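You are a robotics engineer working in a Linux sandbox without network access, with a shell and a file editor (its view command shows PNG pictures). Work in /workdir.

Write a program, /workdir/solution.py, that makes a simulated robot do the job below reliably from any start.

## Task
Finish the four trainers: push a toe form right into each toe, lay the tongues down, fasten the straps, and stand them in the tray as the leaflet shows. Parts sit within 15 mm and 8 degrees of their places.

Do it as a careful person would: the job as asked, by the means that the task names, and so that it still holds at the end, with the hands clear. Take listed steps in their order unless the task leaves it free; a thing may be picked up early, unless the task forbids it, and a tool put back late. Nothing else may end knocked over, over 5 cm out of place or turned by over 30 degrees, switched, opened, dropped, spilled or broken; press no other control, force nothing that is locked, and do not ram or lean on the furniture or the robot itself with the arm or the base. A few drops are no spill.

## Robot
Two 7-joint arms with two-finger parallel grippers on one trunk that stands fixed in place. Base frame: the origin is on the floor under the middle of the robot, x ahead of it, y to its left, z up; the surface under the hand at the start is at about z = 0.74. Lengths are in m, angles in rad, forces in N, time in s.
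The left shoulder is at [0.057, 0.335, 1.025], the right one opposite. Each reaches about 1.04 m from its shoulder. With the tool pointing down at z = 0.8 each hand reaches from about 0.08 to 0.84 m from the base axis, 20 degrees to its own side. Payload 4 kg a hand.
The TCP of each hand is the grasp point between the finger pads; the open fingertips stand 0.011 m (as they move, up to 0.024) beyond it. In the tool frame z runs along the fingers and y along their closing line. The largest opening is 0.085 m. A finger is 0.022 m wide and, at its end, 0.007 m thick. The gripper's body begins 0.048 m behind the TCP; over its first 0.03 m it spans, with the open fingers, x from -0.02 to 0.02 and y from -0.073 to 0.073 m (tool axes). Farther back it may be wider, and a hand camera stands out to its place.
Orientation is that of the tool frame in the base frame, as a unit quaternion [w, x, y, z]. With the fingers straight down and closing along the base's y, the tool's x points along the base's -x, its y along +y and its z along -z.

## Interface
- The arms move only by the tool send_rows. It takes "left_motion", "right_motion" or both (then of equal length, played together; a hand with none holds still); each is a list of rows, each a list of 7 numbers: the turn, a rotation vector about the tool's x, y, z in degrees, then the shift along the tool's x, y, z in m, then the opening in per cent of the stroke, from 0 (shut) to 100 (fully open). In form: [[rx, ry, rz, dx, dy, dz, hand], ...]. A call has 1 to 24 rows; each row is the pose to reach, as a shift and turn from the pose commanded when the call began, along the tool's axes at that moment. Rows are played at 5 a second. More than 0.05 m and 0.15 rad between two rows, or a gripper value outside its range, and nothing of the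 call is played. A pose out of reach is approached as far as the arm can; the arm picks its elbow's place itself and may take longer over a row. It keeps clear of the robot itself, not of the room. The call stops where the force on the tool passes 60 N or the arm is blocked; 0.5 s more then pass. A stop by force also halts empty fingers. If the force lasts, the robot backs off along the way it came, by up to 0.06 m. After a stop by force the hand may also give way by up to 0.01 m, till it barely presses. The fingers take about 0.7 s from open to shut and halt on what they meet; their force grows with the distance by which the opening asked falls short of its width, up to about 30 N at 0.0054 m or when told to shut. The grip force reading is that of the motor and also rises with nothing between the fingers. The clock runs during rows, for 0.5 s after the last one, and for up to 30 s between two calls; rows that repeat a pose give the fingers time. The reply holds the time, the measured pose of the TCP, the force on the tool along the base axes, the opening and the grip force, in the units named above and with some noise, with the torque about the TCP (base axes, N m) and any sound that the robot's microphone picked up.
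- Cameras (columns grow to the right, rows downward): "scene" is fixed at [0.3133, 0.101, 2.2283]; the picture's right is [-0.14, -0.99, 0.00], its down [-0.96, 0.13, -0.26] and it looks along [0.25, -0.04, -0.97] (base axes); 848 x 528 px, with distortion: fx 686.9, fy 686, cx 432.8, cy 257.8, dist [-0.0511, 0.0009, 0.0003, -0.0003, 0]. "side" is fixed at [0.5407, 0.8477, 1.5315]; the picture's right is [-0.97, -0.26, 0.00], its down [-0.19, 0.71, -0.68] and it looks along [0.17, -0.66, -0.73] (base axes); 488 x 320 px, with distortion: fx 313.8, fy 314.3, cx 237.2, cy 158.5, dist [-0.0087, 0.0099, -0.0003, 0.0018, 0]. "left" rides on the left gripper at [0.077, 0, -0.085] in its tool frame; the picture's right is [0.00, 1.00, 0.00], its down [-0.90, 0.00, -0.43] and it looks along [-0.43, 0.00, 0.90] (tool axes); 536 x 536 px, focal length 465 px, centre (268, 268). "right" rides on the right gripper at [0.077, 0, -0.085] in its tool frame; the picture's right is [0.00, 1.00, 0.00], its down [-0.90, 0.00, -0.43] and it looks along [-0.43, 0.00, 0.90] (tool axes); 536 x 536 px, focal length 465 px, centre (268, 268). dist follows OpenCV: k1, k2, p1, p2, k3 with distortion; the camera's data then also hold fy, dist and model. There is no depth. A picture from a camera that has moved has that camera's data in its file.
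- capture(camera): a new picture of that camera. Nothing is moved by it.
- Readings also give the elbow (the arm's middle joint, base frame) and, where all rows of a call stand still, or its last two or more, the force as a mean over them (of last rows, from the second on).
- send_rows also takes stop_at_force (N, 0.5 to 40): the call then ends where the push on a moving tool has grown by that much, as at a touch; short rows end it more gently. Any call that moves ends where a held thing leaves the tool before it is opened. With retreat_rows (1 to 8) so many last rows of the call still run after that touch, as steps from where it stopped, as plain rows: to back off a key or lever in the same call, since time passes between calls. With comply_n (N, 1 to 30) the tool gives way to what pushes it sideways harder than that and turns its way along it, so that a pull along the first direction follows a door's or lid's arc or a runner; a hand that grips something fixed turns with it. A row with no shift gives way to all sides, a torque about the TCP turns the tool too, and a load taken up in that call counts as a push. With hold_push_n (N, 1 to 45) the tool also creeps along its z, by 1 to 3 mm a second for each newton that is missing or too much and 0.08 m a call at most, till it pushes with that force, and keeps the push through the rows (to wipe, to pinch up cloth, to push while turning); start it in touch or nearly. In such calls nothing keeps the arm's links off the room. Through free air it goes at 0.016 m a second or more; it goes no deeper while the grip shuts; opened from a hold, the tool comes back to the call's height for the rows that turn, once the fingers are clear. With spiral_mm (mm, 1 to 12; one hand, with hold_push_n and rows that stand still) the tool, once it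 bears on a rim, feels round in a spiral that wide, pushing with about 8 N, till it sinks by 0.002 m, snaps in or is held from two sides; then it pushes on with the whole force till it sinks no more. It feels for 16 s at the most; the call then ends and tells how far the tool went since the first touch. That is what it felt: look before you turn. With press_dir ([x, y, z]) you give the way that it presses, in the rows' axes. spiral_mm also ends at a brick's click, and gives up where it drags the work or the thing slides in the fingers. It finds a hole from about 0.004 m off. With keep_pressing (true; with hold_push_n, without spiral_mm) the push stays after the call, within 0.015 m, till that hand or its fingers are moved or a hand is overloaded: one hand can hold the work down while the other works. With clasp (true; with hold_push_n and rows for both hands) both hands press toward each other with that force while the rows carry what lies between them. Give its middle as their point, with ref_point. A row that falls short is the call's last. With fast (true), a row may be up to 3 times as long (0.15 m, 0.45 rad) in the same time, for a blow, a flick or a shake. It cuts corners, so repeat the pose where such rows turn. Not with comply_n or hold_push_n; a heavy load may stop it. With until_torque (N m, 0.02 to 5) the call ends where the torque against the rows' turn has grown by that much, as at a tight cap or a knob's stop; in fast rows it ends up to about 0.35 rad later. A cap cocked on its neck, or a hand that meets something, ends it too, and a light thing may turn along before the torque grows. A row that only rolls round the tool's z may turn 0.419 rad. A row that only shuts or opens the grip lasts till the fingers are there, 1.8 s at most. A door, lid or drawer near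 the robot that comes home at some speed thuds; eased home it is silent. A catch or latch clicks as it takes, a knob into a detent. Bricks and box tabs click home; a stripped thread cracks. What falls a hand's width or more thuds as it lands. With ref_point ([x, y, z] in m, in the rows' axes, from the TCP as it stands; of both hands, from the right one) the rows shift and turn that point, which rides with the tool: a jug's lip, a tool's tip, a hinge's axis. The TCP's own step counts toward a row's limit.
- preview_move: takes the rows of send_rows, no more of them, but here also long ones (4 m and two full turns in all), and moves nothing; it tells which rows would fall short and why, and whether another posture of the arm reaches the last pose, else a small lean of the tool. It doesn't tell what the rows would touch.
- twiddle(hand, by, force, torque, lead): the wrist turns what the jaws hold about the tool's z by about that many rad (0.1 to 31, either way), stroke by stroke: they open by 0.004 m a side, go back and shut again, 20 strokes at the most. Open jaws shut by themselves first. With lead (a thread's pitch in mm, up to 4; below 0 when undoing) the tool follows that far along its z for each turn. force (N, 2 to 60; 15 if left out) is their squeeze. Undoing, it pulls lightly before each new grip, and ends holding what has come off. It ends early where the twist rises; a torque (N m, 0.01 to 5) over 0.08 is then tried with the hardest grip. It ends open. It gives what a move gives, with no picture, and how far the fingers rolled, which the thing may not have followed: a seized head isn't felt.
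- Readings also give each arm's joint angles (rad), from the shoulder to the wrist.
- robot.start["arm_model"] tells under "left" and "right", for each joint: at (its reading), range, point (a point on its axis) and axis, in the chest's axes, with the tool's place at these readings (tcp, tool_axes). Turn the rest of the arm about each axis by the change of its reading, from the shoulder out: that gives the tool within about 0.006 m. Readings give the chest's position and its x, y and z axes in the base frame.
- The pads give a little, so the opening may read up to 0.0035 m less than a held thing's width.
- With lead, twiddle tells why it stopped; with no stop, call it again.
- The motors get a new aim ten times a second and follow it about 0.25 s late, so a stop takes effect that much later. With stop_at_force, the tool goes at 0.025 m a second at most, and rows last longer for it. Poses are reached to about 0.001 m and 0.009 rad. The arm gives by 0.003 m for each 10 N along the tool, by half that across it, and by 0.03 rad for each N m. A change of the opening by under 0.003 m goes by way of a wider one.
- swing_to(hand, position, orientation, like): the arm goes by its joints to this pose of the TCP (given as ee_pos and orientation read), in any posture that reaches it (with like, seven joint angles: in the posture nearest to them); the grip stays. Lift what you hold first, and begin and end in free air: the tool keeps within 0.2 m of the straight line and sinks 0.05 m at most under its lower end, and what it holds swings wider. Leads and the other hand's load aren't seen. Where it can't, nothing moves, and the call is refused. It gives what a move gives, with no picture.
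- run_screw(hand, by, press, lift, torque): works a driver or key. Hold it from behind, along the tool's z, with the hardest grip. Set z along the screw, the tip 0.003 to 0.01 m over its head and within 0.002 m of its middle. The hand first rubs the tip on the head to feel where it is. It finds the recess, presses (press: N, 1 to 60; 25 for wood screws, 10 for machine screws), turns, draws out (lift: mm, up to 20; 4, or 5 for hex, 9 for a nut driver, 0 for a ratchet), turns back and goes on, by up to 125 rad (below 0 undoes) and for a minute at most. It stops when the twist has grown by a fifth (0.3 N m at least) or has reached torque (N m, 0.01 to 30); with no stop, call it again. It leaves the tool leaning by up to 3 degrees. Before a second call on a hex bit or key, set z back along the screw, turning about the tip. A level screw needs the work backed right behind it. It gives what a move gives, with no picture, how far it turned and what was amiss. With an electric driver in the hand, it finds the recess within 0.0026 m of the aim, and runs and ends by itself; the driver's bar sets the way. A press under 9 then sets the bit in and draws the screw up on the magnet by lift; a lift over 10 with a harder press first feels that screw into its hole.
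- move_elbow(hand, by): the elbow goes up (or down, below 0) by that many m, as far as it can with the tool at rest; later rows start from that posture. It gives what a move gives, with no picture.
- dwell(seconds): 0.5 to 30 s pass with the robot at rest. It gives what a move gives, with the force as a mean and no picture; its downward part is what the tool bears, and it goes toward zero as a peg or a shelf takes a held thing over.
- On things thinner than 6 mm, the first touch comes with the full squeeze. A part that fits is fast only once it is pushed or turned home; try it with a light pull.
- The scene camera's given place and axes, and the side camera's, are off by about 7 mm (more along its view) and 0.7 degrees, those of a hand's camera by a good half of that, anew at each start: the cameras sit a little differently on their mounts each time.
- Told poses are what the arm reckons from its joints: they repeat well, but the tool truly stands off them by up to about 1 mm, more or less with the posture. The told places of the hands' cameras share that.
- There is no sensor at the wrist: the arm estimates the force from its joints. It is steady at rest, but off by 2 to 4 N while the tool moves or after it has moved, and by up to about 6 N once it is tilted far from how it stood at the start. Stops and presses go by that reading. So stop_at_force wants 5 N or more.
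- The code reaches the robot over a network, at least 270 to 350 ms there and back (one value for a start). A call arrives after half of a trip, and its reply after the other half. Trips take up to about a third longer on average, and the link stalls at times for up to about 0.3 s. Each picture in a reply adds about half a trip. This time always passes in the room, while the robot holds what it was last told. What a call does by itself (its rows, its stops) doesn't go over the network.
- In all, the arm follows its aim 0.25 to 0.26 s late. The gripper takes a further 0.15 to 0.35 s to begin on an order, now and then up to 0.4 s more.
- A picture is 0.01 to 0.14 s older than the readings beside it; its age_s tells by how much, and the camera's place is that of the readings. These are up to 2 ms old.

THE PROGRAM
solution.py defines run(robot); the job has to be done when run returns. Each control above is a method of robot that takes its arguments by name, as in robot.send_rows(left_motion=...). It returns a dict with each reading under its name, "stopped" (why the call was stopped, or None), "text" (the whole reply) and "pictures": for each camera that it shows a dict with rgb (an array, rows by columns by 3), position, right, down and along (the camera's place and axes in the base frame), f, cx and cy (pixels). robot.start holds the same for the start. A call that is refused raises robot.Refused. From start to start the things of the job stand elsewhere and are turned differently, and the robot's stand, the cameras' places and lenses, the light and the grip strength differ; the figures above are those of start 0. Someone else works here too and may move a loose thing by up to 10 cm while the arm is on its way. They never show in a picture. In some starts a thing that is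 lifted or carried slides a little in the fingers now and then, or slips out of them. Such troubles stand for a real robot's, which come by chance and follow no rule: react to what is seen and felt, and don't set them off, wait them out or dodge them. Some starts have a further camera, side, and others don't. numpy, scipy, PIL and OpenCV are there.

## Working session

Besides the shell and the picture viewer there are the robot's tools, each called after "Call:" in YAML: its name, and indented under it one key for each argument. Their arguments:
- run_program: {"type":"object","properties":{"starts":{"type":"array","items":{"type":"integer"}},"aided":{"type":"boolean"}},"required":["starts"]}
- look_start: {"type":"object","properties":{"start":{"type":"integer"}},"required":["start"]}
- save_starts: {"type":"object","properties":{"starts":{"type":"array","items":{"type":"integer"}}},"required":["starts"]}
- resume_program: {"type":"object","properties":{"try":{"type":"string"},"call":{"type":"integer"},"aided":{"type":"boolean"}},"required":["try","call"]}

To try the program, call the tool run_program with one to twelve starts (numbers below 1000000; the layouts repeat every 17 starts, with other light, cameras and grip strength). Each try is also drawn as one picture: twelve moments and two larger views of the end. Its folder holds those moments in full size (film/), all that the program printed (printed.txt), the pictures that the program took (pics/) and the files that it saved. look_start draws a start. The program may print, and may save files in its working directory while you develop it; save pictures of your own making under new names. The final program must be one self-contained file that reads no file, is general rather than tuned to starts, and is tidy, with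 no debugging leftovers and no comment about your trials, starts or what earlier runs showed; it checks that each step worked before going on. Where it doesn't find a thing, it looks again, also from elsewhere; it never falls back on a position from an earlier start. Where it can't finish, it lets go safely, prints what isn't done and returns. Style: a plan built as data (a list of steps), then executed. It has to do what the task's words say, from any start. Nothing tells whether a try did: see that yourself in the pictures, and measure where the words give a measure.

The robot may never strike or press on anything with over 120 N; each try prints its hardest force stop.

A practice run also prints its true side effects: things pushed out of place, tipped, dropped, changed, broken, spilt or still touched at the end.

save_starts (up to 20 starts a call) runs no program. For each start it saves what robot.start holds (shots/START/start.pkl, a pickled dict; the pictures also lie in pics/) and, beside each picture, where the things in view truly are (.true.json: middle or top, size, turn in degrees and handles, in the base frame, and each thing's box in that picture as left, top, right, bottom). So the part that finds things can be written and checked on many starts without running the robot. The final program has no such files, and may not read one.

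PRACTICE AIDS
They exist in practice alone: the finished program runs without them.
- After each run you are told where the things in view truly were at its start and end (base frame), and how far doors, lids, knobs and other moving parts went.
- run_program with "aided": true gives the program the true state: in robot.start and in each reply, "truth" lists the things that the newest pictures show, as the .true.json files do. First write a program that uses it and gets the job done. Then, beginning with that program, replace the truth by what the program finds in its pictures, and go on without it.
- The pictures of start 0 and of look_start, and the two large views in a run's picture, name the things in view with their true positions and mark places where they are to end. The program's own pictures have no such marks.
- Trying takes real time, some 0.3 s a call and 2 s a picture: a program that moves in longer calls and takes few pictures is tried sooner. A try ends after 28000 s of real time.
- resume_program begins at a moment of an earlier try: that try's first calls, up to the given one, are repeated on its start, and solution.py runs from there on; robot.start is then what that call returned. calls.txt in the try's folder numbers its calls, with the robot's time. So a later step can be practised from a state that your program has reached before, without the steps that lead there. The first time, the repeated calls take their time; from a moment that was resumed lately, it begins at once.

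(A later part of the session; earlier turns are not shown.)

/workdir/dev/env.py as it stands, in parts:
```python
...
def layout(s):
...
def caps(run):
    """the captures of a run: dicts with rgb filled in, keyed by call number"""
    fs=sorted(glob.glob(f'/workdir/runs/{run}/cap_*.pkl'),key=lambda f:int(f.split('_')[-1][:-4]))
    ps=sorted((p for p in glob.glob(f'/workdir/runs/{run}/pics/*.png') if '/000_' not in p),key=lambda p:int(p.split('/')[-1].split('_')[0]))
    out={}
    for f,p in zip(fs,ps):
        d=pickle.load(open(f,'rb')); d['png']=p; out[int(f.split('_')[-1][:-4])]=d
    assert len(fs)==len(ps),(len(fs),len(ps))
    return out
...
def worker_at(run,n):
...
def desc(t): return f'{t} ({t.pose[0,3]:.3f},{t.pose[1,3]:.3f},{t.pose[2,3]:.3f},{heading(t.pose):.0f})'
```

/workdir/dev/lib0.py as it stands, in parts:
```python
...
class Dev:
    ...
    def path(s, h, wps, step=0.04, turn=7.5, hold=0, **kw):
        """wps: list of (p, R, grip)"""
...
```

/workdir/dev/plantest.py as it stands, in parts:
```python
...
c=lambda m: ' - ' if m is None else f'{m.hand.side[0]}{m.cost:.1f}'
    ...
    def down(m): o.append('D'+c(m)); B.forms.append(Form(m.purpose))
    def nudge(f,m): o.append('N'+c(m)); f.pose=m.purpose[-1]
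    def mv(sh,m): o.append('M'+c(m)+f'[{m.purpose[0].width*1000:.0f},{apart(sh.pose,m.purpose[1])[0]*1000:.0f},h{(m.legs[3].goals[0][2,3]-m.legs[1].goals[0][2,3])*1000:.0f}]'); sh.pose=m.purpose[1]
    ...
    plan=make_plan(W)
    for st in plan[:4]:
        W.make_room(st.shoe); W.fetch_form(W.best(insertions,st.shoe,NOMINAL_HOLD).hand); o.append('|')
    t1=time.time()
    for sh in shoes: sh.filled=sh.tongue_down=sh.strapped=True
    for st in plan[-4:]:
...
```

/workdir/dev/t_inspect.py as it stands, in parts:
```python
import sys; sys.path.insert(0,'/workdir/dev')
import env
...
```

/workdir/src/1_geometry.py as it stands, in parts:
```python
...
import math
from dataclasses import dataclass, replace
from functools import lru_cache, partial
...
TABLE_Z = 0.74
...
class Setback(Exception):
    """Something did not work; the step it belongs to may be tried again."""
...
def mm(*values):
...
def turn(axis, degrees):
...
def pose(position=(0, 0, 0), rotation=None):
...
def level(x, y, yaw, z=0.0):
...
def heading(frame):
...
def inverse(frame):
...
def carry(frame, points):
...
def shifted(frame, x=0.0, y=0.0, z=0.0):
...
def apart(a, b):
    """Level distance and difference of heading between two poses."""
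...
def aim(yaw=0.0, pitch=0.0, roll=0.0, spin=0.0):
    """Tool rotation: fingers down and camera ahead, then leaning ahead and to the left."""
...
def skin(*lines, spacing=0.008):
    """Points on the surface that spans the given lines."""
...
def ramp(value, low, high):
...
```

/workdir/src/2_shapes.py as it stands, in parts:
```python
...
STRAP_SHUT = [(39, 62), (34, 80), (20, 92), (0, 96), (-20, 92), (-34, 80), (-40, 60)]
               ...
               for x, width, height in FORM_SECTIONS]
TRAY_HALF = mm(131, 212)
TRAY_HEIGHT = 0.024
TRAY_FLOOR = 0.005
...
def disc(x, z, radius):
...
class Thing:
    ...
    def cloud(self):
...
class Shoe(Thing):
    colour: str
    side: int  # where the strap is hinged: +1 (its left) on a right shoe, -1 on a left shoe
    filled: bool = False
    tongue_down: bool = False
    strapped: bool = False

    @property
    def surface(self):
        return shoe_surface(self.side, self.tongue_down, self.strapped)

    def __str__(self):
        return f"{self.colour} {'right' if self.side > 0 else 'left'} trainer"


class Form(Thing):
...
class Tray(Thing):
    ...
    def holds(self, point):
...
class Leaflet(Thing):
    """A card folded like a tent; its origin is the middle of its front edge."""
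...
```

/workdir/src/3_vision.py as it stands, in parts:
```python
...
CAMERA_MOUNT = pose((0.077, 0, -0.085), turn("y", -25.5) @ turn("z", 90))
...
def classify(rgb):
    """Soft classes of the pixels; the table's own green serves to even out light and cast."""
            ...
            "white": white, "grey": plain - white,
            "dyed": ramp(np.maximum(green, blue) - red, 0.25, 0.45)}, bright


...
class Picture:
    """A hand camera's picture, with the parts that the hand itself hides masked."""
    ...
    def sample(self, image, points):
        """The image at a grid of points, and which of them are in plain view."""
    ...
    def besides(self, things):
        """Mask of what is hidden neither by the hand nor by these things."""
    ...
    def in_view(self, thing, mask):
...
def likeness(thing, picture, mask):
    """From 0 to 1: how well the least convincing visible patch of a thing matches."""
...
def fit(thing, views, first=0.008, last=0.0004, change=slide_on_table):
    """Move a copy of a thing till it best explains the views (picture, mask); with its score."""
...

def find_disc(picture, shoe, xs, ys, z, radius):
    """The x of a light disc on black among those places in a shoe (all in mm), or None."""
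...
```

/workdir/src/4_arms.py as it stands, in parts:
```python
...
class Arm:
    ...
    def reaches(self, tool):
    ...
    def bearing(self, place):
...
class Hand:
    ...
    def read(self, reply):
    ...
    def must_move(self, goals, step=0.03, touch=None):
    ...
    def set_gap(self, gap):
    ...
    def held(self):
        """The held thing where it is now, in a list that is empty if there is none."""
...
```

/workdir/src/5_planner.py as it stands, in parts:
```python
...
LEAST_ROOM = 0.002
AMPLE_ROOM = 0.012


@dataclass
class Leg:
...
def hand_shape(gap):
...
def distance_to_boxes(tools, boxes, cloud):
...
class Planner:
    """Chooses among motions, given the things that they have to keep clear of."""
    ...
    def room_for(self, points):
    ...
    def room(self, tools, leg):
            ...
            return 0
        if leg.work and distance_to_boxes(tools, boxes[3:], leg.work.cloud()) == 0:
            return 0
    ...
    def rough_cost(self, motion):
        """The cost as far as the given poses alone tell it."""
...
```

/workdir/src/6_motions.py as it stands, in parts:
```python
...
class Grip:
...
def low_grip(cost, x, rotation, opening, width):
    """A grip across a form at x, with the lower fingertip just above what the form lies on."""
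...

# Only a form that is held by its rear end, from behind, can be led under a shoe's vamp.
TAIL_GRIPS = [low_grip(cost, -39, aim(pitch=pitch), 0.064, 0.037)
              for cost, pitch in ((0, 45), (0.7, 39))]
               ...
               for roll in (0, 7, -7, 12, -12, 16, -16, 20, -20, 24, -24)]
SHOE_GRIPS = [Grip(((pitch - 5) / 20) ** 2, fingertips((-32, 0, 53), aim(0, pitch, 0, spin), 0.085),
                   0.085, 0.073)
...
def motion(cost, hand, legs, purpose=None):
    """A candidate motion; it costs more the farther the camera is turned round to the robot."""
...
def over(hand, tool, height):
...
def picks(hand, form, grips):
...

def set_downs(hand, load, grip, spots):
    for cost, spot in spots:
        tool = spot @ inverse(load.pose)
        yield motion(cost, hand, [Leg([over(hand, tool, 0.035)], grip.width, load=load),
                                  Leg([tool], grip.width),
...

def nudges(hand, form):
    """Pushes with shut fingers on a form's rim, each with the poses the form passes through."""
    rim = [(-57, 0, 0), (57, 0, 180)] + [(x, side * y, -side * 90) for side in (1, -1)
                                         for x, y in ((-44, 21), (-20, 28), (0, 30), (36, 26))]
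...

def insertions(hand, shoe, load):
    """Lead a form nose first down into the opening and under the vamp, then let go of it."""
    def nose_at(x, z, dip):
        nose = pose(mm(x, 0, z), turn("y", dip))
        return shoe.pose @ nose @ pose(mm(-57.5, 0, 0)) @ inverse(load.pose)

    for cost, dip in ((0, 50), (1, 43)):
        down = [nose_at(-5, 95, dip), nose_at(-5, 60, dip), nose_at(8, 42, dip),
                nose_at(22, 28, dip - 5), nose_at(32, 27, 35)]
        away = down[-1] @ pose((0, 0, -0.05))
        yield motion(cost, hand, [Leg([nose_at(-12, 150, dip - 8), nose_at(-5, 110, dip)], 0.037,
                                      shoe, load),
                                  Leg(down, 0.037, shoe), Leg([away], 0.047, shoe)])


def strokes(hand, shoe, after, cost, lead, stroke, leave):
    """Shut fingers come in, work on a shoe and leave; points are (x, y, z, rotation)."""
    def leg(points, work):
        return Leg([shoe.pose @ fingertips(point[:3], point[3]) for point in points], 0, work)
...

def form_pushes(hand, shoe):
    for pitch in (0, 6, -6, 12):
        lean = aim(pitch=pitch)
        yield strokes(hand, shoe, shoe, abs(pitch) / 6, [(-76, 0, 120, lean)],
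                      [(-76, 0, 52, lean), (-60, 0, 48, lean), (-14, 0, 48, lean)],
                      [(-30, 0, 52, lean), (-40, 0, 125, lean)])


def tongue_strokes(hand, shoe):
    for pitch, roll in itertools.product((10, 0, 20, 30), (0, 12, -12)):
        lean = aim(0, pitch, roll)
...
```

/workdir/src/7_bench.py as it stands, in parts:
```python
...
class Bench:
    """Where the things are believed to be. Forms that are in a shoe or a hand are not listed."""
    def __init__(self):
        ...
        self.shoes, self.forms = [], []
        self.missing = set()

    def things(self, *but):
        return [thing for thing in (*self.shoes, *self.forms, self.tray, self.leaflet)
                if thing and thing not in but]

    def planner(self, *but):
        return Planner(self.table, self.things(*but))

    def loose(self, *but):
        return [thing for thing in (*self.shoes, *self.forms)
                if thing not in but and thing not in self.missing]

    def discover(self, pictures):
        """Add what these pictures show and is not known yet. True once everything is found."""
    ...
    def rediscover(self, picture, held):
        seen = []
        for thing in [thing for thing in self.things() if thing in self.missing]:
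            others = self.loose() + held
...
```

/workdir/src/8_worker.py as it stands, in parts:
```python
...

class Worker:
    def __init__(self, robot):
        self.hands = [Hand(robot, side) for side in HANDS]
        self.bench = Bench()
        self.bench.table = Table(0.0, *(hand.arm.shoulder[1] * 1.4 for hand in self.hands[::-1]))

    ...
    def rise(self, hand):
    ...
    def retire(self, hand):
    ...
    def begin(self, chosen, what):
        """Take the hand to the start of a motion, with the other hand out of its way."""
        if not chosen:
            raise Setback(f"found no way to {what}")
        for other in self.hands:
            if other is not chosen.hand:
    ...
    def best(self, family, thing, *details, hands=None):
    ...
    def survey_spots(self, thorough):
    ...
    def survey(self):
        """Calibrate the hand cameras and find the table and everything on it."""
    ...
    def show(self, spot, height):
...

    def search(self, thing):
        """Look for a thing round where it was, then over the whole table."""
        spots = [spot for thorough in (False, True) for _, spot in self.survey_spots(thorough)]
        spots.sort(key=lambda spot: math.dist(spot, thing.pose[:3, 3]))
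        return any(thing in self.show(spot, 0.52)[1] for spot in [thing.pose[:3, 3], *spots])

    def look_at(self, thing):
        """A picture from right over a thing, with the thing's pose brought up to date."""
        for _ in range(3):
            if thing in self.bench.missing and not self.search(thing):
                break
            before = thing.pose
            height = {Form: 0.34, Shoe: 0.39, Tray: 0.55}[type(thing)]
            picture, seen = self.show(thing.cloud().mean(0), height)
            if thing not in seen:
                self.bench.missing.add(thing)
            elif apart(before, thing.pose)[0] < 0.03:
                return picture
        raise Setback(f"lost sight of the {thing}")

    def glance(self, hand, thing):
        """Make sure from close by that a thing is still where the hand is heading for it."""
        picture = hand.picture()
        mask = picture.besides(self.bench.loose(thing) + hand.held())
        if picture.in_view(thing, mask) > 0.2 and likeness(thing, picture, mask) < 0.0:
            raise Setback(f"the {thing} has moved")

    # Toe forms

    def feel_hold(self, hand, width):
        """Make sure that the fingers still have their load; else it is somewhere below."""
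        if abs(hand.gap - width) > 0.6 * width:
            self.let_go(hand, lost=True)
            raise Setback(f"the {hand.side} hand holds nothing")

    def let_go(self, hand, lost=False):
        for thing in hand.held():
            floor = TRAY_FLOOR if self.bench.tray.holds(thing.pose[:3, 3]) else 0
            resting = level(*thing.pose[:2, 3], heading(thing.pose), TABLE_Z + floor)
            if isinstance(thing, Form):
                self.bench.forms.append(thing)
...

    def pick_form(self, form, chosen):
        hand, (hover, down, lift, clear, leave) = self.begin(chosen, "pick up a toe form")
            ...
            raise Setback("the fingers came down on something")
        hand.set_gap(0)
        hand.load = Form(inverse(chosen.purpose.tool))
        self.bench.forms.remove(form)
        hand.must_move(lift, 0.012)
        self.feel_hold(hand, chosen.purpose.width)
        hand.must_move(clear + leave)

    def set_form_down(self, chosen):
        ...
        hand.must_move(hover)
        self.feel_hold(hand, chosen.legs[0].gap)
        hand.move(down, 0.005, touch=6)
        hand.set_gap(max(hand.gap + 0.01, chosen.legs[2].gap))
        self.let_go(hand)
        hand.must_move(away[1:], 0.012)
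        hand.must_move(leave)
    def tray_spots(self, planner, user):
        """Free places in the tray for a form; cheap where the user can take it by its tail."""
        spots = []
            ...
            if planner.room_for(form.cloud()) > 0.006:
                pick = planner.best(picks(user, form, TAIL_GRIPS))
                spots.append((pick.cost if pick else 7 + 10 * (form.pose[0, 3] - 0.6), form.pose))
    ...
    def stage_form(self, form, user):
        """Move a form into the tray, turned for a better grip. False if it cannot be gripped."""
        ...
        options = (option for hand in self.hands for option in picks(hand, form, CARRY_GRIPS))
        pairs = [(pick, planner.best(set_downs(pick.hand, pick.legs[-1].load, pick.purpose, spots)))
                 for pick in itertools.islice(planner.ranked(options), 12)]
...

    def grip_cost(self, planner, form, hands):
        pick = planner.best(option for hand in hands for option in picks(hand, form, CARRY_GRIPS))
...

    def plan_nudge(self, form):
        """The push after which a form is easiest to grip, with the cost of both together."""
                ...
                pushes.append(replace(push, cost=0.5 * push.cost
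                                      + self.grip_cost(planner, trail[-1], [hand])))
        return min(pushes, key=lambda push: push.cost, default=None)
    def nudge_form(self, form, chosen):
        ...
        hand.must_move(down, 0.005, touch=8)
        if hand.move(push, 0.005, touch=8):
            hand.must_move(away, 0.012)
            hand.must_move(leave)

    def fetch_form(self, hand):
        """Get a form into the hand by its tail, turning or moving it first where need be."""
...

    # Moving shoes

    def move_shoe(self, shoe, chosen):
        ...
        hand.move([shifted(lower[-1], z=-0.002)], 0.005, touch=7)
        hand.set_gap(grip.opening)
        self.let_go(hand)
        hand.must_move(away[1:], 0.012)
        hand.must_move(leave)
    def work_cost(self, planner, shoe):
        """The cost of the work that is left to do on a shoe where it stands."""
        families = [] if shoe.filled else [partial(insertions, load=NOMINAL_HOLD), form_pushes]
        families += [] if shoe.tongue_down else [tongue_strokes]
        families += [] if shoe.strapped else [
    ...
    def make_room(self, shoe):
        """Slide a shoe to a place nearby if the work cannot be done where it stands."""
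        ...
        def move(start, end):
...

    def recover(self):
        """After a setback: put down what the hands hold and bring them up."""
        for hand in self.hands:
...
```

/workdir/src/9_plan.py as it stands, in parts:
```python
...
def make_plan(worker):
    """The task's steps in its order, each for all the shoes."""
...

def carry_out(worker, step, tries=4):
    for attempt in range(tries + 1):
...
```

```bash
cd /workdir && cp -r src src_v1 && python3 - <<'EOF'
def sub(p,a,b,cnt=1):
    s=open(p).read(); assert a in s,(p,a); open(p,'w').write(s.replace(a,b,cnt))
def between(p,a,b,new):
    s=open(p).read(); i=s.index(a); j=s.index(b,i) if b else len(s); open(p,'w').write(s[:i]+new+s[j:])

# ---- shapes
sub('src/2_shapes.py','''    filled: bool = False
    tongue_down: bool = False
    strapped: bool = False
''','''    shortfall: float = None  # mm by which its form is short of the toe; None while it has none
    tongue_down: bool = False
    strapped: bool = False

    @property
    def filled(self):
        return self.shortfall is not None and self.shortfall < 4.5
''')

# ---- vision
p='src/3_vision.py'
sub(p,'ramp(np.maximum(green, blue) - red, 0.25, 0.45)','ramp(np.abs(np.maximum(green, blue) - red), 0.2, 0.35)')
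between(p,'def find_disc(',None,'''def find_disc(picture, frame, places, radius):
    """Of the places (mm), the one most like a light disc on black, and how like from 0 to 1."""
    places = mm(*places)
    light = np.float32(ramp(picture.bright, 0.35, 0.6))
    inside, outside = (picture.sample(light, carry(frame, places[:, None] + disc(0, 0, size)))[0]
                       for size in (0.8 * radius, 1.3 * radius))
    contrast = inside.mean(1) - outside[:, 2:-1].mean(1)
    return 1000 * places[contrast.argmax()], contrast.max()


def form_shortfall(picture, shoe):
    """By how many mm the sticker of a shoe's form is short of its place; None in an empty shoe."""
    sticker, contrast = find_disc(picture, shoe.pose,
                                  itertools.product(range(-42, 25), range(-12, 13), [61.5]), 8)
    if DEBUG: print('%.2f'%contrast, end=' ')
    if contrast > 0.55:
        return 19 - sticker[0]
    insole_label = itertools.product(range(-67, -53), range(-6, 7), [24])
    return None if find_disc(picture, shoe.pose, insole_label, 9.8)[1] > 0.8 else math.inf


def closures(picture, shoe):
    """Whether a shoe's tongue lies down and its strap runs across it, as seen from above."""
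    def share(name, *lines):
        return picture.sample(picture.classes[name],
                              carry(shoe.pose, skin(*lines, spacing=0.002))[None])[0].mean()

    tongue = share("dyed", *(mm((x, -15, z), (x, 15, z)) for x, z in ((-13, 93), (-23, 99))))
    strap = share("white", *(mm(*((x, shoe.side * y, z) for y, z in STRAP_SHUT[2:6]))
                             for x in (-3, 7)))
    if DEBUG: print('T%.2f S%.2f'%(tongue,strap), end=' ')
    return bool(tongue > 0.4), bool(tongue > 0.4 and strap > 0.8)


''')

# ---- motions
p='src/6_motions.py'
between(p,"# Only a form that is held by its rear end","SHOE_GRIPS =",'''def waist_grip(cost, x, pitch, roll=0, spin=0):
    """A form's sides are parallel only round its middle; the pads' lowest corners go to x."""
    ahead = 11 * math.cos(math.radians(pitch)) * np.sign(pitch)
    return low_grip(cost, x + ahead, aim(0, pitch, roll, spin), 0.074, 0.056)


# A form goes into a shoe's opening held from behind, and under the vamp held by its tail.
LEAD_GRIPS = [waist_grip(abs(pitch - 50) / 15, -3, pitch) for pitch in (40, 45, 50, 55)]
NOMINAL_HOLD = Form(inverse(LEAD_GRIPS[2].tool))
TAIL_GRIP = low_grip(0, -40, aim(pitch=45), 0.065, 0.037)
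CARRY_GRIPS = [waist_grip((roll / 7) ** 2 + (pitch / 45) ** 2 + abs(x - 2) / 20, x, pitch, roll, spin)
               for x in (2, -4, 11) for pitch in range(-60, 61, 10) for spin in (0, 180)
               for roll in (0, 5, -5, 9, -9)]
''')
between(p,"def insertions(","def strokes(",'''def insertions(hand, shoe, load):
    """Stand a form in the opening, where the collars hold it, and lead it on by its tail."""
    def nose_at(x, z, dip):
        return shoe.pose @ pose(mm(x, 0, z), turn("y", dip)) @ pose(mm(-57.5, 0, 0))

    for cost, dip in ((0, 58), (1, 56)):
        standing = [nose_at((86 - z) / math.tan(math.radians(dip)) - 28, z, dip)
                    for z in (135, 105, 37)]
        *hover, down = (form @ inverse(load.pose) for form in standing)
        inward = [nose_at(*point) @ TAIL_GRIP.tool
                  for point in ((6, 27, dip - 1), (18, 26, 46), (32, 25, 36), (38, 25, 33))]
        yield motion(cost, hand, [Leg(hover, 0.056, shoe, load), Leg([down], 0.056, shoe),
                                  Leg([standing[-1] @ TAIL_GRIP.tool], TAIL_GRIP.opening, shoe),
                                  Leg(inward, TAIL_GRIP.width, shoe),
                                  Leg([inward[-1] @ pose((0, 0, -0.05))], 0.046, shoe)])


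''')
between(p,"def form_pushes(","def tongue_strokes(",'''def form_pushes(hand, shoe):
    """The stroke runs on past the toe's depth, since the shoe gives way a little."""
    for pitch in (0, 6, -6, 12):
        lean = aim(pitch=pitch)
        yield strokes(hand, shoe, shoe, abs(pitch) / 6, [(-78, 0, 122, lean)],
                      [(-78, 0, 70, lean), (-76, 0, 55, lean), (-60, 0, 50, lean), (2, 0, 50, lean)],
                      [(-15, 0, 52, lean), (-25, 0, 125, lean)])


''')

# ---- bench
p='src/7_bench.py'
between(p,"    def things(self","    def discover(",'''    def things(self, *but):
        return [thing for thing in (*self.shoes, *self.forms, self.tray, self.leaflet)
                if thing and thing not in but and thing not in self.missing]

    def loose(self, *but):
        return self.things(self.tray, self.leaflet, *but)

    def planner(self, *but):
        return Planner(self.table, self.things(*but))

''')
sub(p,"self.missing = set()","self.missing = set()  # things that were not where they were last seen")
sub(p,"for thing in [thing for thing in self.things() if thing in self.missing]:","for thing in filter(self.missing.__contains__, (*self.shoes, *self.forms, self.tray)):")

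# ---- worker
p='src/8_worker.py'
between(p,"    def search(self","    # Toe forms",'''    def search(self, thing):
        """Look for a thing round where it was, then over the whole table."""
        spots = [spot for thorough in (False, True) for _, spot in self.survey_spots(thorough)]
        spots.sort(key=lambda spot: math.dist(spot, thing.pose[:3, 3]))
        if not any(thing in self.show(spot, 0.52)[1] for spot in [thing.pose[:3, 3], *spots]):
            self.bench.missing.discard(thing)
            if thing in self.bench.forms:
                self.bench.forms.remove(thing)
            raise Setback(f"the {thing} is nowhere to be seen")

    def look_at(self, thing):
        """A picture from right over a thing, with all poses brought up to date."""
        x, z, height = {Form: (0, 20, 0.34), Shoe: (-30, 55, 0.39), Tray: (0, 15, 0.55)}[type(thing)]
        for _ in range(3):
            for lost in list(self.bench.missing):
                if lost in self.bench.missing:
                    self.search(lost)
            before = thing.pose
            picture, seen = self.show(carry(before, mm(x, 0, z)), height)
            if thing not in seen:
                self.bench.missing.add(thing)
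            elif apart(before, thing.pose)[0] < 0.03:
                return picture
        raise Setback(f"lost sight of the {thing}")

    def inspect(self, shoe):
        """See how far the work on a shoe has come; a laid tongue hides the form."""
        picture = self.look_at(shoe)
        shoe.tongue_down, shoe.strapped = closures(picture, shoe)
        if not shoe.tongue_down:
            shoe.shortfall = form_shortfall(picture, shoe)

    def glance(self, hand, thing):
        """Make sure from close by that a thing is still where the hand is heading for it."""
        picture = hand.picture()
        mask = picture.besides(self.bench.loose(thing) + hand.held())
        if picture.in_view(thing, mask) > 0.15:
            distance, angle = apart(fit(thing, [(picture, mask)], 0.004, 0.001)[1].pose, thing.pose)
            if distance > 0.008 or angle > 7 or likeness(thing, picture, mask) < 0.35:
                raise Setback(f"the {thing} is not where it was")

''')
between(p,"    # Toe forms","    def pick_form(",'''    # Holding things

    def feel_hold(self, hand, width):
        if abs(hand.gap - width) > 0.008 + 0.1 * width or hand.gap < 0.4 * width:
            raise Setback(f"the {hand.side} hand has no proper hold")

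    def let_go(self, hand, opening):
        """Open the fingers; returns the thing, now believed to stand right below."""
        (thing,), hand.load = hand.held(), None
        hand.set_gap(max(hand.gap + 0.01, opening))
        floor = TRAY_FLOOR if self.bench.tray.holds(thing.pose[:3, 3]) else 0
        resting = level(*thing.pose[:2, 3], heading(thing.pose), TABLE_Z + floor)
        if isinstance(thing, Form):
            self.bench.forms.append(thing)
        else:
            thing = next(shoe for shoe in self.bench.shoes if str(shoe) == str(thing))
        thing.pose = resting
        return thing

    def recover(self):
        """After a setback: put down gently what the hands still hold and bring them up."""
        for hand in self.hands:
            if hand.load:
                hand.move([hand.asked_pose] * 3)
            if isinstance(hand.load, Form) and hand.gap > 0.04:
                with suppress(Setback):
                    planner = self.bench.planner()
                    self.set_form_down(planner.best(
                        set_downs(hand, hand.load, self.tray_spots(planner, hand))))
            if hand.load:
                if hand.gap > 0.003:
                    drop = hand.held()[0].cloud()[:, 2].min() - TABLE_Z
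                    hand.move([shifted(hand.asked_pose, z=-drop)], 0.005, touch=6)
                self.bench.missing.add(self.let_go(hand, 0))
            with suppress(Setback):
                self.rise(hand)

    # Toe forms

''')
sub(p,'''        hand.set_gap(0)
        hand.load = Form(inverse(chosen.purpose.tool))
        self.bench.forms.remove(form)
        hand.must_move(lift, 0.012)
        self.feel_hold(hand, chosen.purpose.width)
        hand.must_move(clear + leave)
''','''        hand.set_gap(0)
        hand.load = Form(inverse(chosen.purpose.tool))
        self.bench.forms.remove(form)
        for goals, step in ((lift, 0.012), (clear + leave, 0.03)):
            self.feel_hold(hand, WAIST)
            hand.must_move(goals, step)
''')
sub(p,'''        self.feel_hold(hand, chosen.legs[0].gap)
        hand.move(down, 0.005, touch=6)
        hand.set_gap(max(hand.gap + 0.01, chosen.legs[2].gap))
        self.let_go(hand)
''','''        self.feel_hold(hand, WAIST)
        hand.move(down, 0.005, touch=6)
        self.let_go(hand, chosen.legs[2].gap)
''')
sub(p,'cheap where the user can take it by its tail."""','cheap where the user can take it from behind."""')
sub(p,'picks(user, form, TAIL_GRIPS)','picks(user, form, LEAD_GRIPS[2:])')
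sub(p,'set_downs(pick.hand, pick.legs[-1].load, pick.purpose, spots)','set_downs(pick.hand, pick.legs[-1].load, spots)')
sub(p,'''        if hand.move(push, 0.005, touch=8):
''','''        if hand.move(push, 0.005, touch=8):
            form.pose = chosen.purpose[-1]
''')
between(p,"    def fetch_form(","    # Moving shoes",'''    def fetch_form(self, hand, grips):
        """Get a form into the hand with one of the grips, turning or moving it first if need be."""
        def effort(form):
            planner = self.bench.planner(form)
            if planner.best(picks(hand, form, grips)):
                return self.tries[form] - 6
            if self.bench.tray.holds(form.pose[:3, 3]):
                return self.tries[form] - 4
            return (self.tries[form] + self.grip_cost(planner, form, hand) / 4
                    + 10 * abs(form.pose[1, 3] - hand.arm.shoulder[1]))

        for _ in range(10):
            if not self.bench.forms:
                self.bench.forms.append(Form(self.bench.tray.pose))
                self.bench.missing.update(self.bench.forms)
            form = min(self.bench.forms, key=effort)
            self.tries[form] += 1
            self.look_at(form)
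            pick = self.best(picks, form, grips, hands=[hand])
            if pick:
                return self.pick_form(form, pick)
            if not self.stage_form(form, hand) and (nudge := self.plan_nudge(form)):
                self.nudge_form(form, nudge)
        raise Setback("got no toe form into the hand")

    def put_form_in(self, shoe):
        hand = require(self.best(insertions, shoe, NOMINAL_HOLD), f"reach into the {shoe}").hand
        self.fetch_form(hand, [grip for grip in LEAD_GRIPS if self.best(
            insertions, shoe, Form(inverse(grip.tool)), hands=[hand])])
        self.look_at(shoe)
        self.feel_hold(hand, WAIST)
        hand.load.pose = hand.load.pose @ pose((0, 0, min(0, hand.gap - WAIST) / WAIST_TAPER))
        chosen = self.best(insertions, shoe, hand.load, hands=[hand])
        hand, (hover, down, (tail,), inward, away, leave) = self.begin(chosen, f"fill the {shoe}")
        hand.must_move(hover[:1])
        self.glance(hand, shoe)
        hand.must_move(hover[1:], 0.012)
        hand.move(down, 0.005, touch=8)
        self.feel_hold(hand, WAIST)
        short = hand.asked_pose[:3, 3] - down[-1][:3, 3]
        if short[2] > 0.014:
            hand.move(hover[::-1], 0.008)
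            raise Setback(f"the form did not go into the {shoe}")
        hand.load = None
        hand.set_gap(TAIL_GRIP.opening)
        hand.must_move([shifted(tail, *short)], 0.008)
        hand.set_gap(0)
        if abs(hand.gap - TAIL_GRIP.width) < 0.012:
            hand.move([tail] + inward, 0.005, touch=12)
        hand.set_gap(max(hand.gap + 0.0085, chosen.legs[-1].gap))
        hand.must_move([hand.asked_pose @ inverse(inward[-1]) @ away[0]], 0.008)
        hand.must_move(leave)

    # Work on a shoe

    def stroke(self, shoe, family, force):
        hand, (lead, stroke, away, _) = self.begin(self.best(family, shoe), f"work on the {shoe}")
        hand.must_move(lead)
        self.glance(hand, shoe)
        hand.move(stroke, 0.005, touch=force)
        if math.dist(hand.pose[:3, 3], stroke[-1][:3, 3]) < 0.015:
            hand.must_move(away, 0.012)
        self.rise(hand)

    def fill(self, shoe):
        self.make_room(shoe)
        if shoe.shortfall is None:
            self.put_form_in(shoe)
        else:
            self.stroke(shoe, form_pushes, 9)

    def lay_tongue(self, shoe):
        self.make_room(shoe)
        self.stroke(shoe, tongue_strokes, 7)
        shoe.tongue_down = True

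    def fasten_strap(self, shoe):
        self.make_room(shoe)
        self.stroke(shoe, strap_strokes, 9)
        shoe.strapped = True

''')
between(p,"    def grip_cost(","    def plan_nudge(",'''    def grip_cost(self, planner, form, hand):
        """The cost of the best grip; failing one, it grows as the form lies far and crosswise."""
        pick = planner.best(picks(hand, form, CARRY_GRIPS))
        across = math.sin(math.radians(heading(form.pose) - hand.arm.bearing(form.pose[:3, 3])))
        distance = math.dist(hand.arm.shoulder, form.pose[:3, 3])
        return pick.cost if pick else 10 + 5 * (distance + abs(across))

''')
sub(p,"self.grip_cost(planner, trail[-1], [hand])","self.grip_cost(planner, trail[-1], hand)")
sub(p,'''        hand.set_gap(grip.opening)
        self.let_go(hand)
''','''        self.let_go(hand, grip.opening)
''')
sub(p,'''        families = [] if shoe.filled else [partial(insertions, load=NOMINAL_HOLD), form_pushes]
''','''        families = [partial(insertions, load=NOMINAL_HOLD)] if shoe.shortfall is None else []
        families += [] if shoe.filled else [form_pushes]
''')
s=open(p).read(); i=s.rindex("\n    def recover(self):"); open(p,'w').write(s[:i]+"\n\n")
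sub(p,'''        if not chosen:
            raise Setback(f"found no way to {what}")
''','''        require(chosen, what)
''')
sub(p,'''class Worker:
''','''def require(chosen, what):
    if not chosen:
        raise Setback(f"found no way to {what}")
    return chosen


class Worker:
''')
sub(p,'''        self.bench = Bench()
''','''        self.tries = Counter()
        self.bench = Bench()
''')
sub('src/1_geometry.py','from dataclasses','from collections import Counter\nfrom contextlib import suppress\nfrom dataclasses')
p='src/6_motions.py'
sub(p,'def set_downs(hand, load, grip, spots):','def set_downs(hand, load, spots):')
between(p,"        yield motion(cost, hand, [Leg([over(hand, tool, 0.035)], grip.width","\n\ndef nudges",'''        yield motion(cost, hand, [Leg([over(hand, tool, 0.035)], WAIST, load=load),
                                  Leg([tool], WAIST),
                                  Leg([tool, over(hand, tool, 0.05)], WAIST + 0.014)], spot)
''')
s=open(p).read().replace('0.056','WAIST'); open(p,'w').write(s)
sub('src/2_shapes.py','TRAY_HALF =','''WAIST = 0.056  # the opening that the fingers read round a form's middle
WAIST_TAPER = 0.54  # by how much it lessens for each unit that the form sinks between them
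TRAY_HALF =''')

p='src/9_plan.py'
between(p,"def carry_out(",None,'''def carry_out(worker, step, rounds=7):
    """Look, act and look again till the step is seen to be done."""
    for left in range(rounds, -1, -1):
        try:
            worker.inspect(step.shoe)
            if step.is_done(step.shoe):
                return True
            if left:
                step.act(step.shoe)
        except Setback as setback:
            print(f"{step.words}: {setback}")
            worker.recover()
    return False


def run(robot):
    worker = Worker(robot)
    worker.survey()
    given_up = set()
    for step in make_plan(worker):
        if step.shoe in given_up or not carry_out(worker, step):
            given_up.add(step.shoe)
            print(f"not done: {step.words}")
    for hand in worker.hands:
        worker.retire(hand)
''')
sub('dev/plantest.py','NOMINAL_HOLD).hand)','NOMINAL_HOLD).hand,[g for g in LEAD_GRIPS if W.best(insertions,st.shoe,Form(inverse(g.tool)))])')
EOF
cat > dev/ed.py <<'EOF'
def sub(p,a,b,cnt=1):
    p='/workdir/'+p; s=open(p).read(); assert a in s,(p,a); open(p,'w').write(s.replace(a,b,cnt))
def between(p,a,b,new):
    p='/workdir/'+p; s=open(p).read(); i=s.index(a); j=s.index(b,i) if b else len(s); open(p,'w').write(s[:i]+new+s[j:])
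G,SH,V,A,PL,M,B,W,PN=['src/%s.py'%n for n in '1_geometry 2_shapes 3_vision 4_arms 5_planner 6_motions 7_bench 8_worker 9_plan'.split()]
EOF
python3 dev/t_inspect.py 009_start1 009_start7 009_start12 | grep -v '\[60, 8.\] \[\]'; sed -i '/if DEBUG/d' src/3_vision.py
```

```text
Traceback (most recent call last):
  File "/workdir/dev/t_inspect.py", line 11, in <module>
    things=[globals()[k](**v) for k,v in d['things']]
            ~~~~~~~~~~~~^^^^^
TypeError: Shoe.__init__() got an unexpected keyword argument 'filled'
```

```bash
cd /workdir && export OMP_NUM_THREADS=1 OPENBLAS_NUM_THREADS=1; (for s in 0 1 2 3 4 5 6 7 8; do python3 dev/plantest.py $s 2>&1 | tail -1; done > /tmp/a.txt &  for s in 9 10 11 12 13 14 15 16; do python3 dev/plantest.py $s 2>&1 | tail -1; done > /tmp/b.txt; wait); cat /tmp/a.txt /tmp/b.txt
```

```text
AttributeError: 'NoneType' object has no attribute 'purpose'
AttributeError: 'NoneType' object has no attribute 'purpose'
AttributeError: 'NoneType' object has no attribute 'purpose'
AttributeError: 'NoneType' object has no attribute 'purpose'
AttributeError: 'NoneType' object has no attribute 'purpose'
AttributeError: 'NoneType' object has no attribute 'purpose'
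AttributeError: 'NoneType' object has no attribute 'purpose'
AttributeError: 'NoneType' object has no attribute 'purpose'
AttributeError: 'NoneType' object has no attribute 'purpose'
AttributeError: 'NoneType' object has no attribute 'purpose'
AttributeError: 'NoneType' object has no attribute 'purpose'
AttributeError: 'NoneType' object has no attribute 'purpose'
AttributeError: 'NoneType' object has no attribute 'purpose'
AttributeError: 'NoneType' object has no attribute 'purpose'
AttributeError: 'NoneType' object has no attribute 'purpose'
AttributeError: 'NoneType' object has no attribute 'purpose'
AttributeError: 'NoneType' object has no attribute 'purpose'
```

```bash
cd /workdir && sed -i 's/sh.filled=sh.tongue_down=sh.strapped=True/sh.shortfall=0; sh.tongue_down=sh.strapped=True/' dev/plantest.py && python3 - <<'EOF'
s=open('dev/env.py').read()
s=s.replace("d=pickle.load(open(f,'rb')); d['png']=p;","d=pickle.load(open(f,'rb')); [v.pop('filled',0) for k,v in d['things']]; d['png']=p;")
open('dev/env.py','w').write(s)
EOF
cat > /tmp/t.py <<'EOF'
import sys; sys.path.insert(0,'/workdir/dev')
from env import *
R,shoes,forms,tray,table=layout(0); W=Worker(R); B=W.bench; B.table,B.shoes,B.forms,B.tray=table,shoes,forms,tray
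sh=max(shoes,key=lambda s:s.pose[1,3]); P=B.planner(sh); h=W.hands[0]
for g in LEAD_GRIPS:
  for m in insertions(h,sh,Form(inverse(g.tool))):
    print([[ (h.arm.reaches(t), round(1000*P.room([t],l)), [round(1000*distance_to_boxes(np.array([t]),hand_shape(l.gap)[0][k:k+1],sh.cloud())) for k in (3,4,5,7)]) for t in l.goals[-1:]] for l in m.legs])
EOF
python3 /tmp/t.py | sed 's/np.True_/T/g'
```

```text
[[(T, 12, [12, 12, 12, 12])], [(np.False_, 12, [7, 4, 1, 12])], [(T, 12, [7, 12, 12, 12])], [(T, 12, [12, 12, 12, 12])], [(T, 12, [12, 12, 12, 12])]]
[[(T, 12, [12, 12, 12, 12])], [(T, 12, [8, 6, 1, 12])], [(T, 12, [7, 11, 12, 12])], [(T, 12, [12, 12, 12, 12])], [(T, 12, [12, 12, 12, 12])]]
[[(T, 12, [12, 12, 12, 12])], [(T, 12, [11, 10, 1, 12])], [(T, 12, [7, 12, 12, 12])], [(T, 12, [12, 12, 12, 12])], [(T, 12, [12, 12, 12, 12])]]
[[(T, 12, [12, 12, 12, 12])], [(T, 12, [11, 11, 1, 12])], [(T, 12, [7, 11, 12, 12])], [(T, 12, [12, 12, 12, 12])], [(T, 12, [12, 12, 12, 12])]]
[[(T, 12, [12, 12, 12, 12])], [(T, 12, [12, 11, 1, 12])], [(T, 12, [7, 12, 12, 12])], [(T, 12, [12, 12, 12, 12])], [(T, 12, [12, 12, 12, 12])]]
[[(T, 12, [12, 12, 12, 12])], [(T, 12, [12, 11, 1, 12])], [(T, 12, [7, 11, 12, 12])], [(T, 12, [12, 12, 12, 12])], [(T, 12, [12, 12, 12, 12])]]
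[[(T, 12, [12, 12, 12, 12])], [(T, 12, [12, 11, 1, 12])], [(T, 12, [7, 12, 12, 12])], [(T, 12, [12, 12, 12, 12])], [(T, 12, [12, 12, 12, 12])]]
[[(T, 12, [12, 12, 12, 12])], [(T, 12, [12, 11, 1, 12])], [(T, 12, [7, 11, 12, 12])], [(T, 12, [12, 12, 12, 12])], [(T, 12, [12, 12, 12, 12])]]
```

```bash
cd /workdir && python3 - <<'EOF'
import sys; sys.path.insert(0,'dev')
from ed import *
sub(PL,"distance_to_boxes(tools, boxes[3:], leg.work.cloud()) == 0","distance_to_boxes(tools, boxes[3:] - STRAP_GIVE, leg.work.cloud()) == 0")
sub(PL,"AMPLE_ROOM = 0.012\n","AMPLE_ROOM = 0.012\nSTRAP_GIVE = mm(0, 0, 0, 4, 0, 0)  # the hand's sides may brush the strap of the shoe they work on\n")
EOF
cat > dev/planall.sh <<'EOF'
#!/bin/bash
cd /workdir; export OMP_NUM_THREADS=1 OPENBLAS_NUM_THREADS=1
echo ${@:-$(seq 0 16)} | tr ' ' '\n' | xargs -P2 -I{} sh -c 'python3 dev/plantest.py {} 2>&1 | tail -1' | sort -n
EOF
chmod +x dev/planall.sh; python3 - <<'EOF'
s=open('/workdir/dev/plantest.py').read()
s=s.replace("    for st in plan[:4]:\n        W.make_room","    for st in plan[:4]:\n      try:\n        W.make_room").replace("o.append('|')\n","o.append('|')\n      except Setback as e: o.append('FAIL '+str(e)+str([desc(f) for f in B.forms]))\n")
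s=s.replace("o.append('N'+c(m))","o.append('N'+c(m)+f'({apart(f.pose,m.purpose[-1])[1]:.0f})')")
open('/workdir/dev/plantest.py','w').write(s)
EOF
dev/planall.sh
```

```text
0 Pl0.3 Dl3.1 Pl1.4 | Pl1.5 | Nr1.1(50) Pr0.8 Dr3.5 Pr1.4 | Nr3.2(0) Pr2.9 Dr1.9 Pr1.4 | Mr1.3[73,390,h125] Mr1.1[73,147,h40] Ml2.0[73,418,h125] Ml1.1[73,168,h40] 7s 0s
1 Pl1.6 Dl1.7 Pl1.3 | Nl1.8(64) Pl0.4 | Pr0.0 | Nr19.1(17) Nr19.0(0) Nr19.1(0) Nr19.0(0) Nr19.1(0) Nr19.0(0) Nr19.1(0) Nr19.0(0) Nr19.1(0) Nr19.0(0) FAIL got no toe form into the hand['form (0.854,-0.168,0.740,73)'] Mr1.3[73,407,h125] Mr1.1[73,130,h40] Ml2.1[73,414,h125] Ml1.1[73,123,h40] 12s 0s
2 Pl0.5 Dl1.5 Pl1.2 | Nl2.4(36) Pl1.0 Dl3.5 Pl1.4 | Pr0.0 | Nr0.9(21) Pr0.6 | Mr1.4[73,414,h125] Mr1.1[73,142,h40] Ml2.1[73,406,h125] Ml1.1[73,141,h40] 7s 0s
3 Pl2.5 Dl7.8 Pl0.9 Dl2.7 Pl1.4 | Nl0.8(64) Pl2.4 | Pr1.4 Dr3.4 Pr1.4 | Nr0.7(36) Pr0.3 Dr1.7 Pr1.3 | Mr1.3[73,394,h125] Mr1.1[73,127,h40] Ml2.0[73,451,h125] Ml1.1[73,159,h40] 9s 0s
4 Pl0.2 | Nl19.3(21) Nr2.3(36) Pr1.5 Dr1.6 Pl1.3 | Nr1.3(21) Pr0.5 Dr8.0 Pl0.9 Dl2.6 Pr1.2 | FAIL got no toe form into the hand['form (0.864,0.317,0.740,-72)'] Mr1.5[73,356,h125] Mr1.1[73,140,h40] Ml2.1[73,448,h125] Ml1.1[73,136,h40] 19s 0s
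5 Pl0.0 | Nl4.6(36) Pl3.5 Dl8.0 Pl0.9 Dl2.7 Pl1.4 | Nr1.6(50) Pr0.6 Dr8.2 Pl0.9 Dl2.6 Pr1.2 | Nr2.0(21) Pr1.7 Dr1.8 Pr1.4 | Mr1.4[73,406,h125] Mr1.1[73,149,h40] Ml2.0[73,356,h125] Ml1.1[73,126,h40] 10s 0s
6 Nl4.8(36) Pl3.8 Dl8.0 Pl0.9 Dl2.7 Pl1.4 | Nl2.1(36) Pl1.6 Dl7.8 Pr1.1 Dr2.4 Pl1.2 | Pr0.7 | Nr2.7(64) Pr1.1 Dr8.0 Pl0.7 Dl3.3 Pr1.2 | Mr1.4[73,369,h125] Mr1.1[73,137,h40] Ml2.0[73,387,h125] Ml1.1[73,121,h40] 10s 0s
7 Pl0.9 | Nl19.6(0) Nl19.6(0) Nl19.6(0) Nl19.6(0) Pr0.8 Dr2.1 Pl1.1 | Nr0.7(50) Pr0.2 Dr7.9 Pl0.8 Dl2.9 Pr1.2 | Nl19.2(21) Nl3.5(21) Pl2.7 Dl8.1 Pl0.7 Dl3.1 Pr1.2 | Mr0.4[73,252,h40] Ml1.4[73,208,h35] Mr1.7[73,378,h40] Ml1.7[73,104,h35] Ml1.4[73,448,h125] Mr1.4[73,0,h35] Ml3.1[73,464,h125] 14s 3s
8 Pl0.4 Dl8.2 Pr0.8 Dr2.9 Pl1.2 | Nl2.7(64) Pl1.4 Dl8.0 Pl1.0 Dl2.7 Pl1.4 | Pr0.3 | Nr3.3(64) Pr2.0 Dr8.1 Pr1.1 Dr2.6 Pr1.4 | Mr1.5[73,387,h125] Mr1.1[73,129,h40] Ml2.1[73,415,h125] Ml1.1[73,143,h40] 9s 0s
9 Pl1.0 Dl3.7 Pl1.4 | Nl1.4(36) Pl1.0 Dl3.4 Pl1.4 | Nr1.3(64) Pr0.3 Dr3.1 Pr1.4 | Nr1.2(50) Pr0.7 Dr1.8 Pr1.3 | Mr1.3[73,370,h125] Mr1.1[73,125,h40] Ml2.2[73,486,h125] Ml1.1[73,141,h40] 10s 0s
10 Pl0.8 Dl8.6 Pl0.8 Dl3.0 Pl1.1 | Nl3.1(36) Pl2.4 Dl8.2 Pl0.9 Dl2.7 Pl1.4 | Pr1.1 Dr8.2 Pl0.9 Dl2.6 Pr1.2 | Nr19.3(17) Nr19.2(0) Nr5.6(0) Pr5.0 Dr1.6 Pr1.2 | Mr1.4[73,403,h125] Mr1.1[73,158,h40] Ml2.4[73,432,h125] Ml1.1[73,135,h40] 12s 0s
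11 Pl3.3 Dl1.6 Pl1.4 | Nl0.8(50) Pl0.2 Dl3.1 Pl1.4 | Nr1.0(52) Pr3.0 | Nr0.9(36) Pr0.5 Dr1.7 Pr1.3 | Mr1.3[73,385,h125] Mr1.1[73,150,h40] Ml2.0[73,375,h125] Ml1.1[73,136,h40] 10s 0s
12 Pl0.8 Dl3.4 Pl1.4 | Nl0.8(36) Pl0.4 Dl3.1 Pl1.4 | Nr1.2(36) Pr0.8 Dr2.8 Pr1.4 | Mr3.5[8,60,h0] Nr1.1(36) Pr1.0 Dr3.3 Pr1.4 | Mr1.3[73,386,h125] Mr1.1[73,170,h40] Ml2.0[73,410,h125] Ml1.1[73,147,h40] 15s 0s
13 Pl0.5 Dl8.3 Pl0.8 Dl2.9 Pl1.2 | Nl19.9(0) Nl2.2(64) Pl0.5 Dl8.3 Pl0.8 Dl2.9 Pl1.2 | Pr0.9 Dr8.7 Pl0.8 Dl2.9 Pr1.2 | Nr0.9(36) Pr0.3 Dr8.1 Pl0.8 Dl2.9 Pr1.2 | Mr1.4[73,367,h125] Mr1.1[73,145,h40] Ml2.0[73,389,h125] Ml1.1[73,133,h40] 13s 0s
14 Nl2.2(36) Pl0.8 Dl1.5 Pl1.2 | Nl1.2(50) Pl1.0 Dl3.9 Pl1.4 | Nr1.2(17) Pr0.9 Dr1.9 Pr1.4 | Mr0.5[73,30,h8] Nr1.0(21) Pr1.8 | Mr1.4[73,367,h125] Mr1.1[73,125,h40] Ml2.0[73,415,h125] Ml1.1[73,149,h40] 13s 0s
15 Pl1.0 Dl4.0 Pl1.6 | Pl0.9 Dl7.8 Pr0.8 Dr2.6 Pl1.3 | Pr0.2 | Mr0.1[73,30,h8] Pr0.2 | Ml2.3[73,447,h40] Mr2.9[73,497,h40] Ml2.3[73,448,h125] Ml2.9[73,472,h125] 7s 1s
16 Pl4.5 Dl2.0 Pl1.4 | Nl1.4(36) Pl1.2 Dl7.7 Pl0.9 Dl2.7 Pl1.4 | Nr1.7(36) Pr0.8 Dr8.4 Pl0.8 Dl2.9 Pr1.2 | Nr2.2(36) Pr0.1 | Mr1.3[73,396,h125] Mr1.1[73,156,h40] Ml2.0[73,434,h125] Ml1.1[73,148,h40] 10s 0s
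```

```bash
cd /workdir && cat > /tmp/t.py <<'EOF'
import sys; sys.path.insert(0,'/workdir/dev')
from env import *
for r in (1,6,7,12):
    W,B,d=worker_at(f'009_start{r}',sorted(caps(f'009_start{r}'))[8]); print(r,desc(B.leaflet),desc(B.tray),B.table)
for s,y in ((1,-0.142),(4,0.318),(7,0.368)):
    R,shoes,forms,tray,table=layout(s); W=Worker(R); B=W.bench
    f=min(forms,key=lambda f:abs(f.pose[1,3]-y)); B.table,B.shoes,B.forms,B.tray=table,shoes,[f],tray
    P=B.planner(f); h=W.hands[0 if y>0 else 1]; print(s,desc(f),P.room_for(f.cloud()))
    for k,(_, options) in enumerate(itertools.groupby(nudges(h, f), lambda option: id(option.purpose))):
        options=list(options)
        if k%4!=1: continue
        tr=[Form(x) for x in options[0].purpose]
        b=P.best(options)
        print('  ',desc(tr[-1]),round(min(P.room_for(a.cloud()) for a in tr),3),b and round(b.cost,1),round(W.grip_cost(P,tr[-1],h),1), ''.join('R' if not all(h.arm.reaches(g) for l in o.legs for g in l.goals) else 'x' if math.isinf(P.rough_cost(o)) else '.' for o in options))
EOF
python3 /tmp/t.py
```

```text
1 leaflet (0.966,0.062,0.740,2) tray (0.698,0.093,0.740,0) Table(front=0.536, right=-0.482, left=0.782)
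6 leaflet (0.958,0.091,0.740,5) tray (0.712,0.092,0.740,-1) Table(front=0.536, right=-0.482, left=0.782)
7 leaflet (0.978,0.119,0.740,1) tray (0.702,0.079,0.740,-179) Table(front=0.536, right=-0.482, left=0.782)
12 leaflet (0.931,0.114,0.740,10) tray (0.649,0.080,0.740,4) Table(front=0.486, right=-0.482, left=0.782)
1 form (0.887,-0.142,0.740,90) 0.012
   form (0.887,-0.092,0.740,90) 0.012 0.8 19.3 RRR......xxxxxx
   form (0.887,-0.192,0.740,90) 0.012 1.3 19.4 RRRRRR...xxxxxx
   form (0.909,-0.137,0.740,126) 0.012 None 19.2 RRRxRRxxxxxxxxx
   form (0.926,-0.134,0.740,119) 0.012 None 19.5 RRRxRxxxxxxxxxx
   form (0.937,-0.142,0.740,90) 0.012 None 19.6 RRRxRRxxxxxxxxx
   form (0.913,-0.149,0.740,54) 0.012 None 1.4 RRRRRRxxxxxxxxx
   form (0.865,-0.137,0.740,54) 0.007 None 17.6 RRRRRRxxxxxxxxx
   form (0.848,-0.134,0.740,61) -0.002 3.7 18.0 RRRRRR.xxxxxxxx
   form (0.837,-0.142,0.740,90) -0.002 1.0 19.1 RRRRRR.R.xxxxxx
   form (0.861,-0.149,0.740,126) -0.003 None 19.0 RRRRRRxRRxxxxxx
4 form (0.877,0.318,0.740,-93) 0.012
   form (0.874,0.268,0.740,-93) 0.012 0.8 19.3 RRR...xxxxxxxxx
   form (0.880,0.368,0.740,-93) 0.012 0.8 19.3 RRR...x.xx.xxxx
   form (0.855,0.314,0.740,-57) -0.002 1.3 18.4 RRR.RRxxxxxxxxx
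   form (0.838,0.312,0.740,-64) -0.001 0.9 18.6 RRR.RRxxxxxxxxx
   form (0.827,0.321,0.740,-93) -0.002 0.9 4.7 RRR.RRxxxxxxxxx
   form (0.851,0.326,0.740,-129) -0.001 0.9 5.6 RRR.RRx.xx.xxxx
   form (0.898,0.311,0.740,-129) 0.012 None 1.5 RRRxxxxxxxxxxxx
   form (0.915,0.308,0.740,-122) 0.012 None 18.8 RRRxxxxxxxxxxxx
   form (0.927,0.315,0.740,-93) 0.012 None 19.6 RRRxxxxxxxxxxxx
   form (0.904,0.323,0.740,-57) 0.012 None 2.8 RRRxxxxxxxxxxxx
7 form (0.883,0.368,0.740,-89) 0.012
   form (0.884,0.318,0.740,-89) 0.012 0.8 19.4 RRR...xxxxxxxxx
   form (0.882,0.418,0.740,-89) 0.012 0.8 19.4 RRR...xxxxxxxxx
   form (0.862,0.362,0.740,-53) -0.001 2.6 3.2 RRR.RRxxxxxxxxx
   form (0.844,0.359,0.740,-60) -0.002 None 4.1 RRRRRRxxxxxxxxx
   form (0.833,0.367,0.740,-89) -0.002 None 19.1 RRRRRRxxxxxxxxx
   form (0.857,0.374,0.740,-125) -0.001 None 18.2 RRRRRRxxxxxxxxx
   form (0.905,0.363,0.740,-125) 0.012 None 18.5 RRRxxxxxxxxxxxx
   form (0.922,0.361,0.740,-118) 0.012 None 18.9 RRRxxxxxxxxxxxx
   form (0.933,0.369,0.740,-89) 0.012 None 19.6 RRRxxxxxxxxxxxx
   form (0.909,0.375,0.740,-53) 0.012 None 5.3 RRRxxxxxxxxxxxx
```

```bash
cd /workdir && cat > /tmp/t.py <<'EOF'
import sys; sys.path.insert(0,'/workdir/dev')
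from env import *
out={}
for s in range(17):
    R,shoes,forms,tray,table=layout(s); sh=dict(R.start['pictures']['scene'])
    K=np.array([[sh['f'],0,sh['cx']],[0,sh['fy'],sh['cy']],[0,0,1]]); sh['rgb']=cv2.undistort(sh['rgb'],K,np.array(sh['dist']))
    P=Picture(sh,CAMERA_MOUNT,0.085); P.free[:]=True
    off=np.median([fit(f,[(P,P.free)],0.016)[1].pose[:2,3]-f.pose[:2,3] for f in forms],0)
    L=fit(Leaflet(level(tray.pose[0,3]+0.275,0.09,0,0.74)),[(P,P.besides(forms+shoes+[tray]))],0.032)[1]
    out[s]=shifted(L.pose,*-off); print(s,off,desc(Leaflet(out[s])))
pickle.dump(out,open('dev/leaflets.pkl','wb'))
EOF
python3 /tmp/t.py
```

```text
0 [ 0.011 -0.009] leaflet (0.926,0.075,0.740,-9)
1 [ 0.012 -0.022] leaflet (0.978,0.063,0.740,5)
2 [-0.023 -0.003] leaflet (0.926,0.090,0.740,-1)
3 [0.007 0.009] leaflet (0.916,-0.021,0.740,0)
4 [-0.009 -0.013] leaflet (0.981,0.103,0.740,7)
5 [-0.007 -0.008] leaflet (0.957,0.090,0.740,-1)
6 [-0.016  0.005] leaflet (0.961,0.092,0.740,6)
7 [-0.002 -0.01 ] leaflet (0.980,0.119,0.740,3)
8 [-0.005  0.022] leaflet (0.973,0.024,0.740,-7)
9 [-0.029 -0.017] leaflet (0.945,0.131,0.740,-10)
10 [-0.001  0.015] leaflet (0.966,0.090,0.740,6)
11 [0.009 0.006] leaflet (0.938,0.165,0.740,-1)
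12 [0.007 0.008] leaflet (0.936,0.115,0.740,13)
13 [-0.004  0.02 ] leaflet (0.986,0.112,0.740,-11)
14 [-0.008  0.024] leaflet (0.902,0.088,0.740,5)
15 [ 0.014 -0.011] leaflet (0.856,0.084,0.740,-1)
16 [ 0.003 -0.012] leaflet (0.981,0.169,0.740,-0)
```

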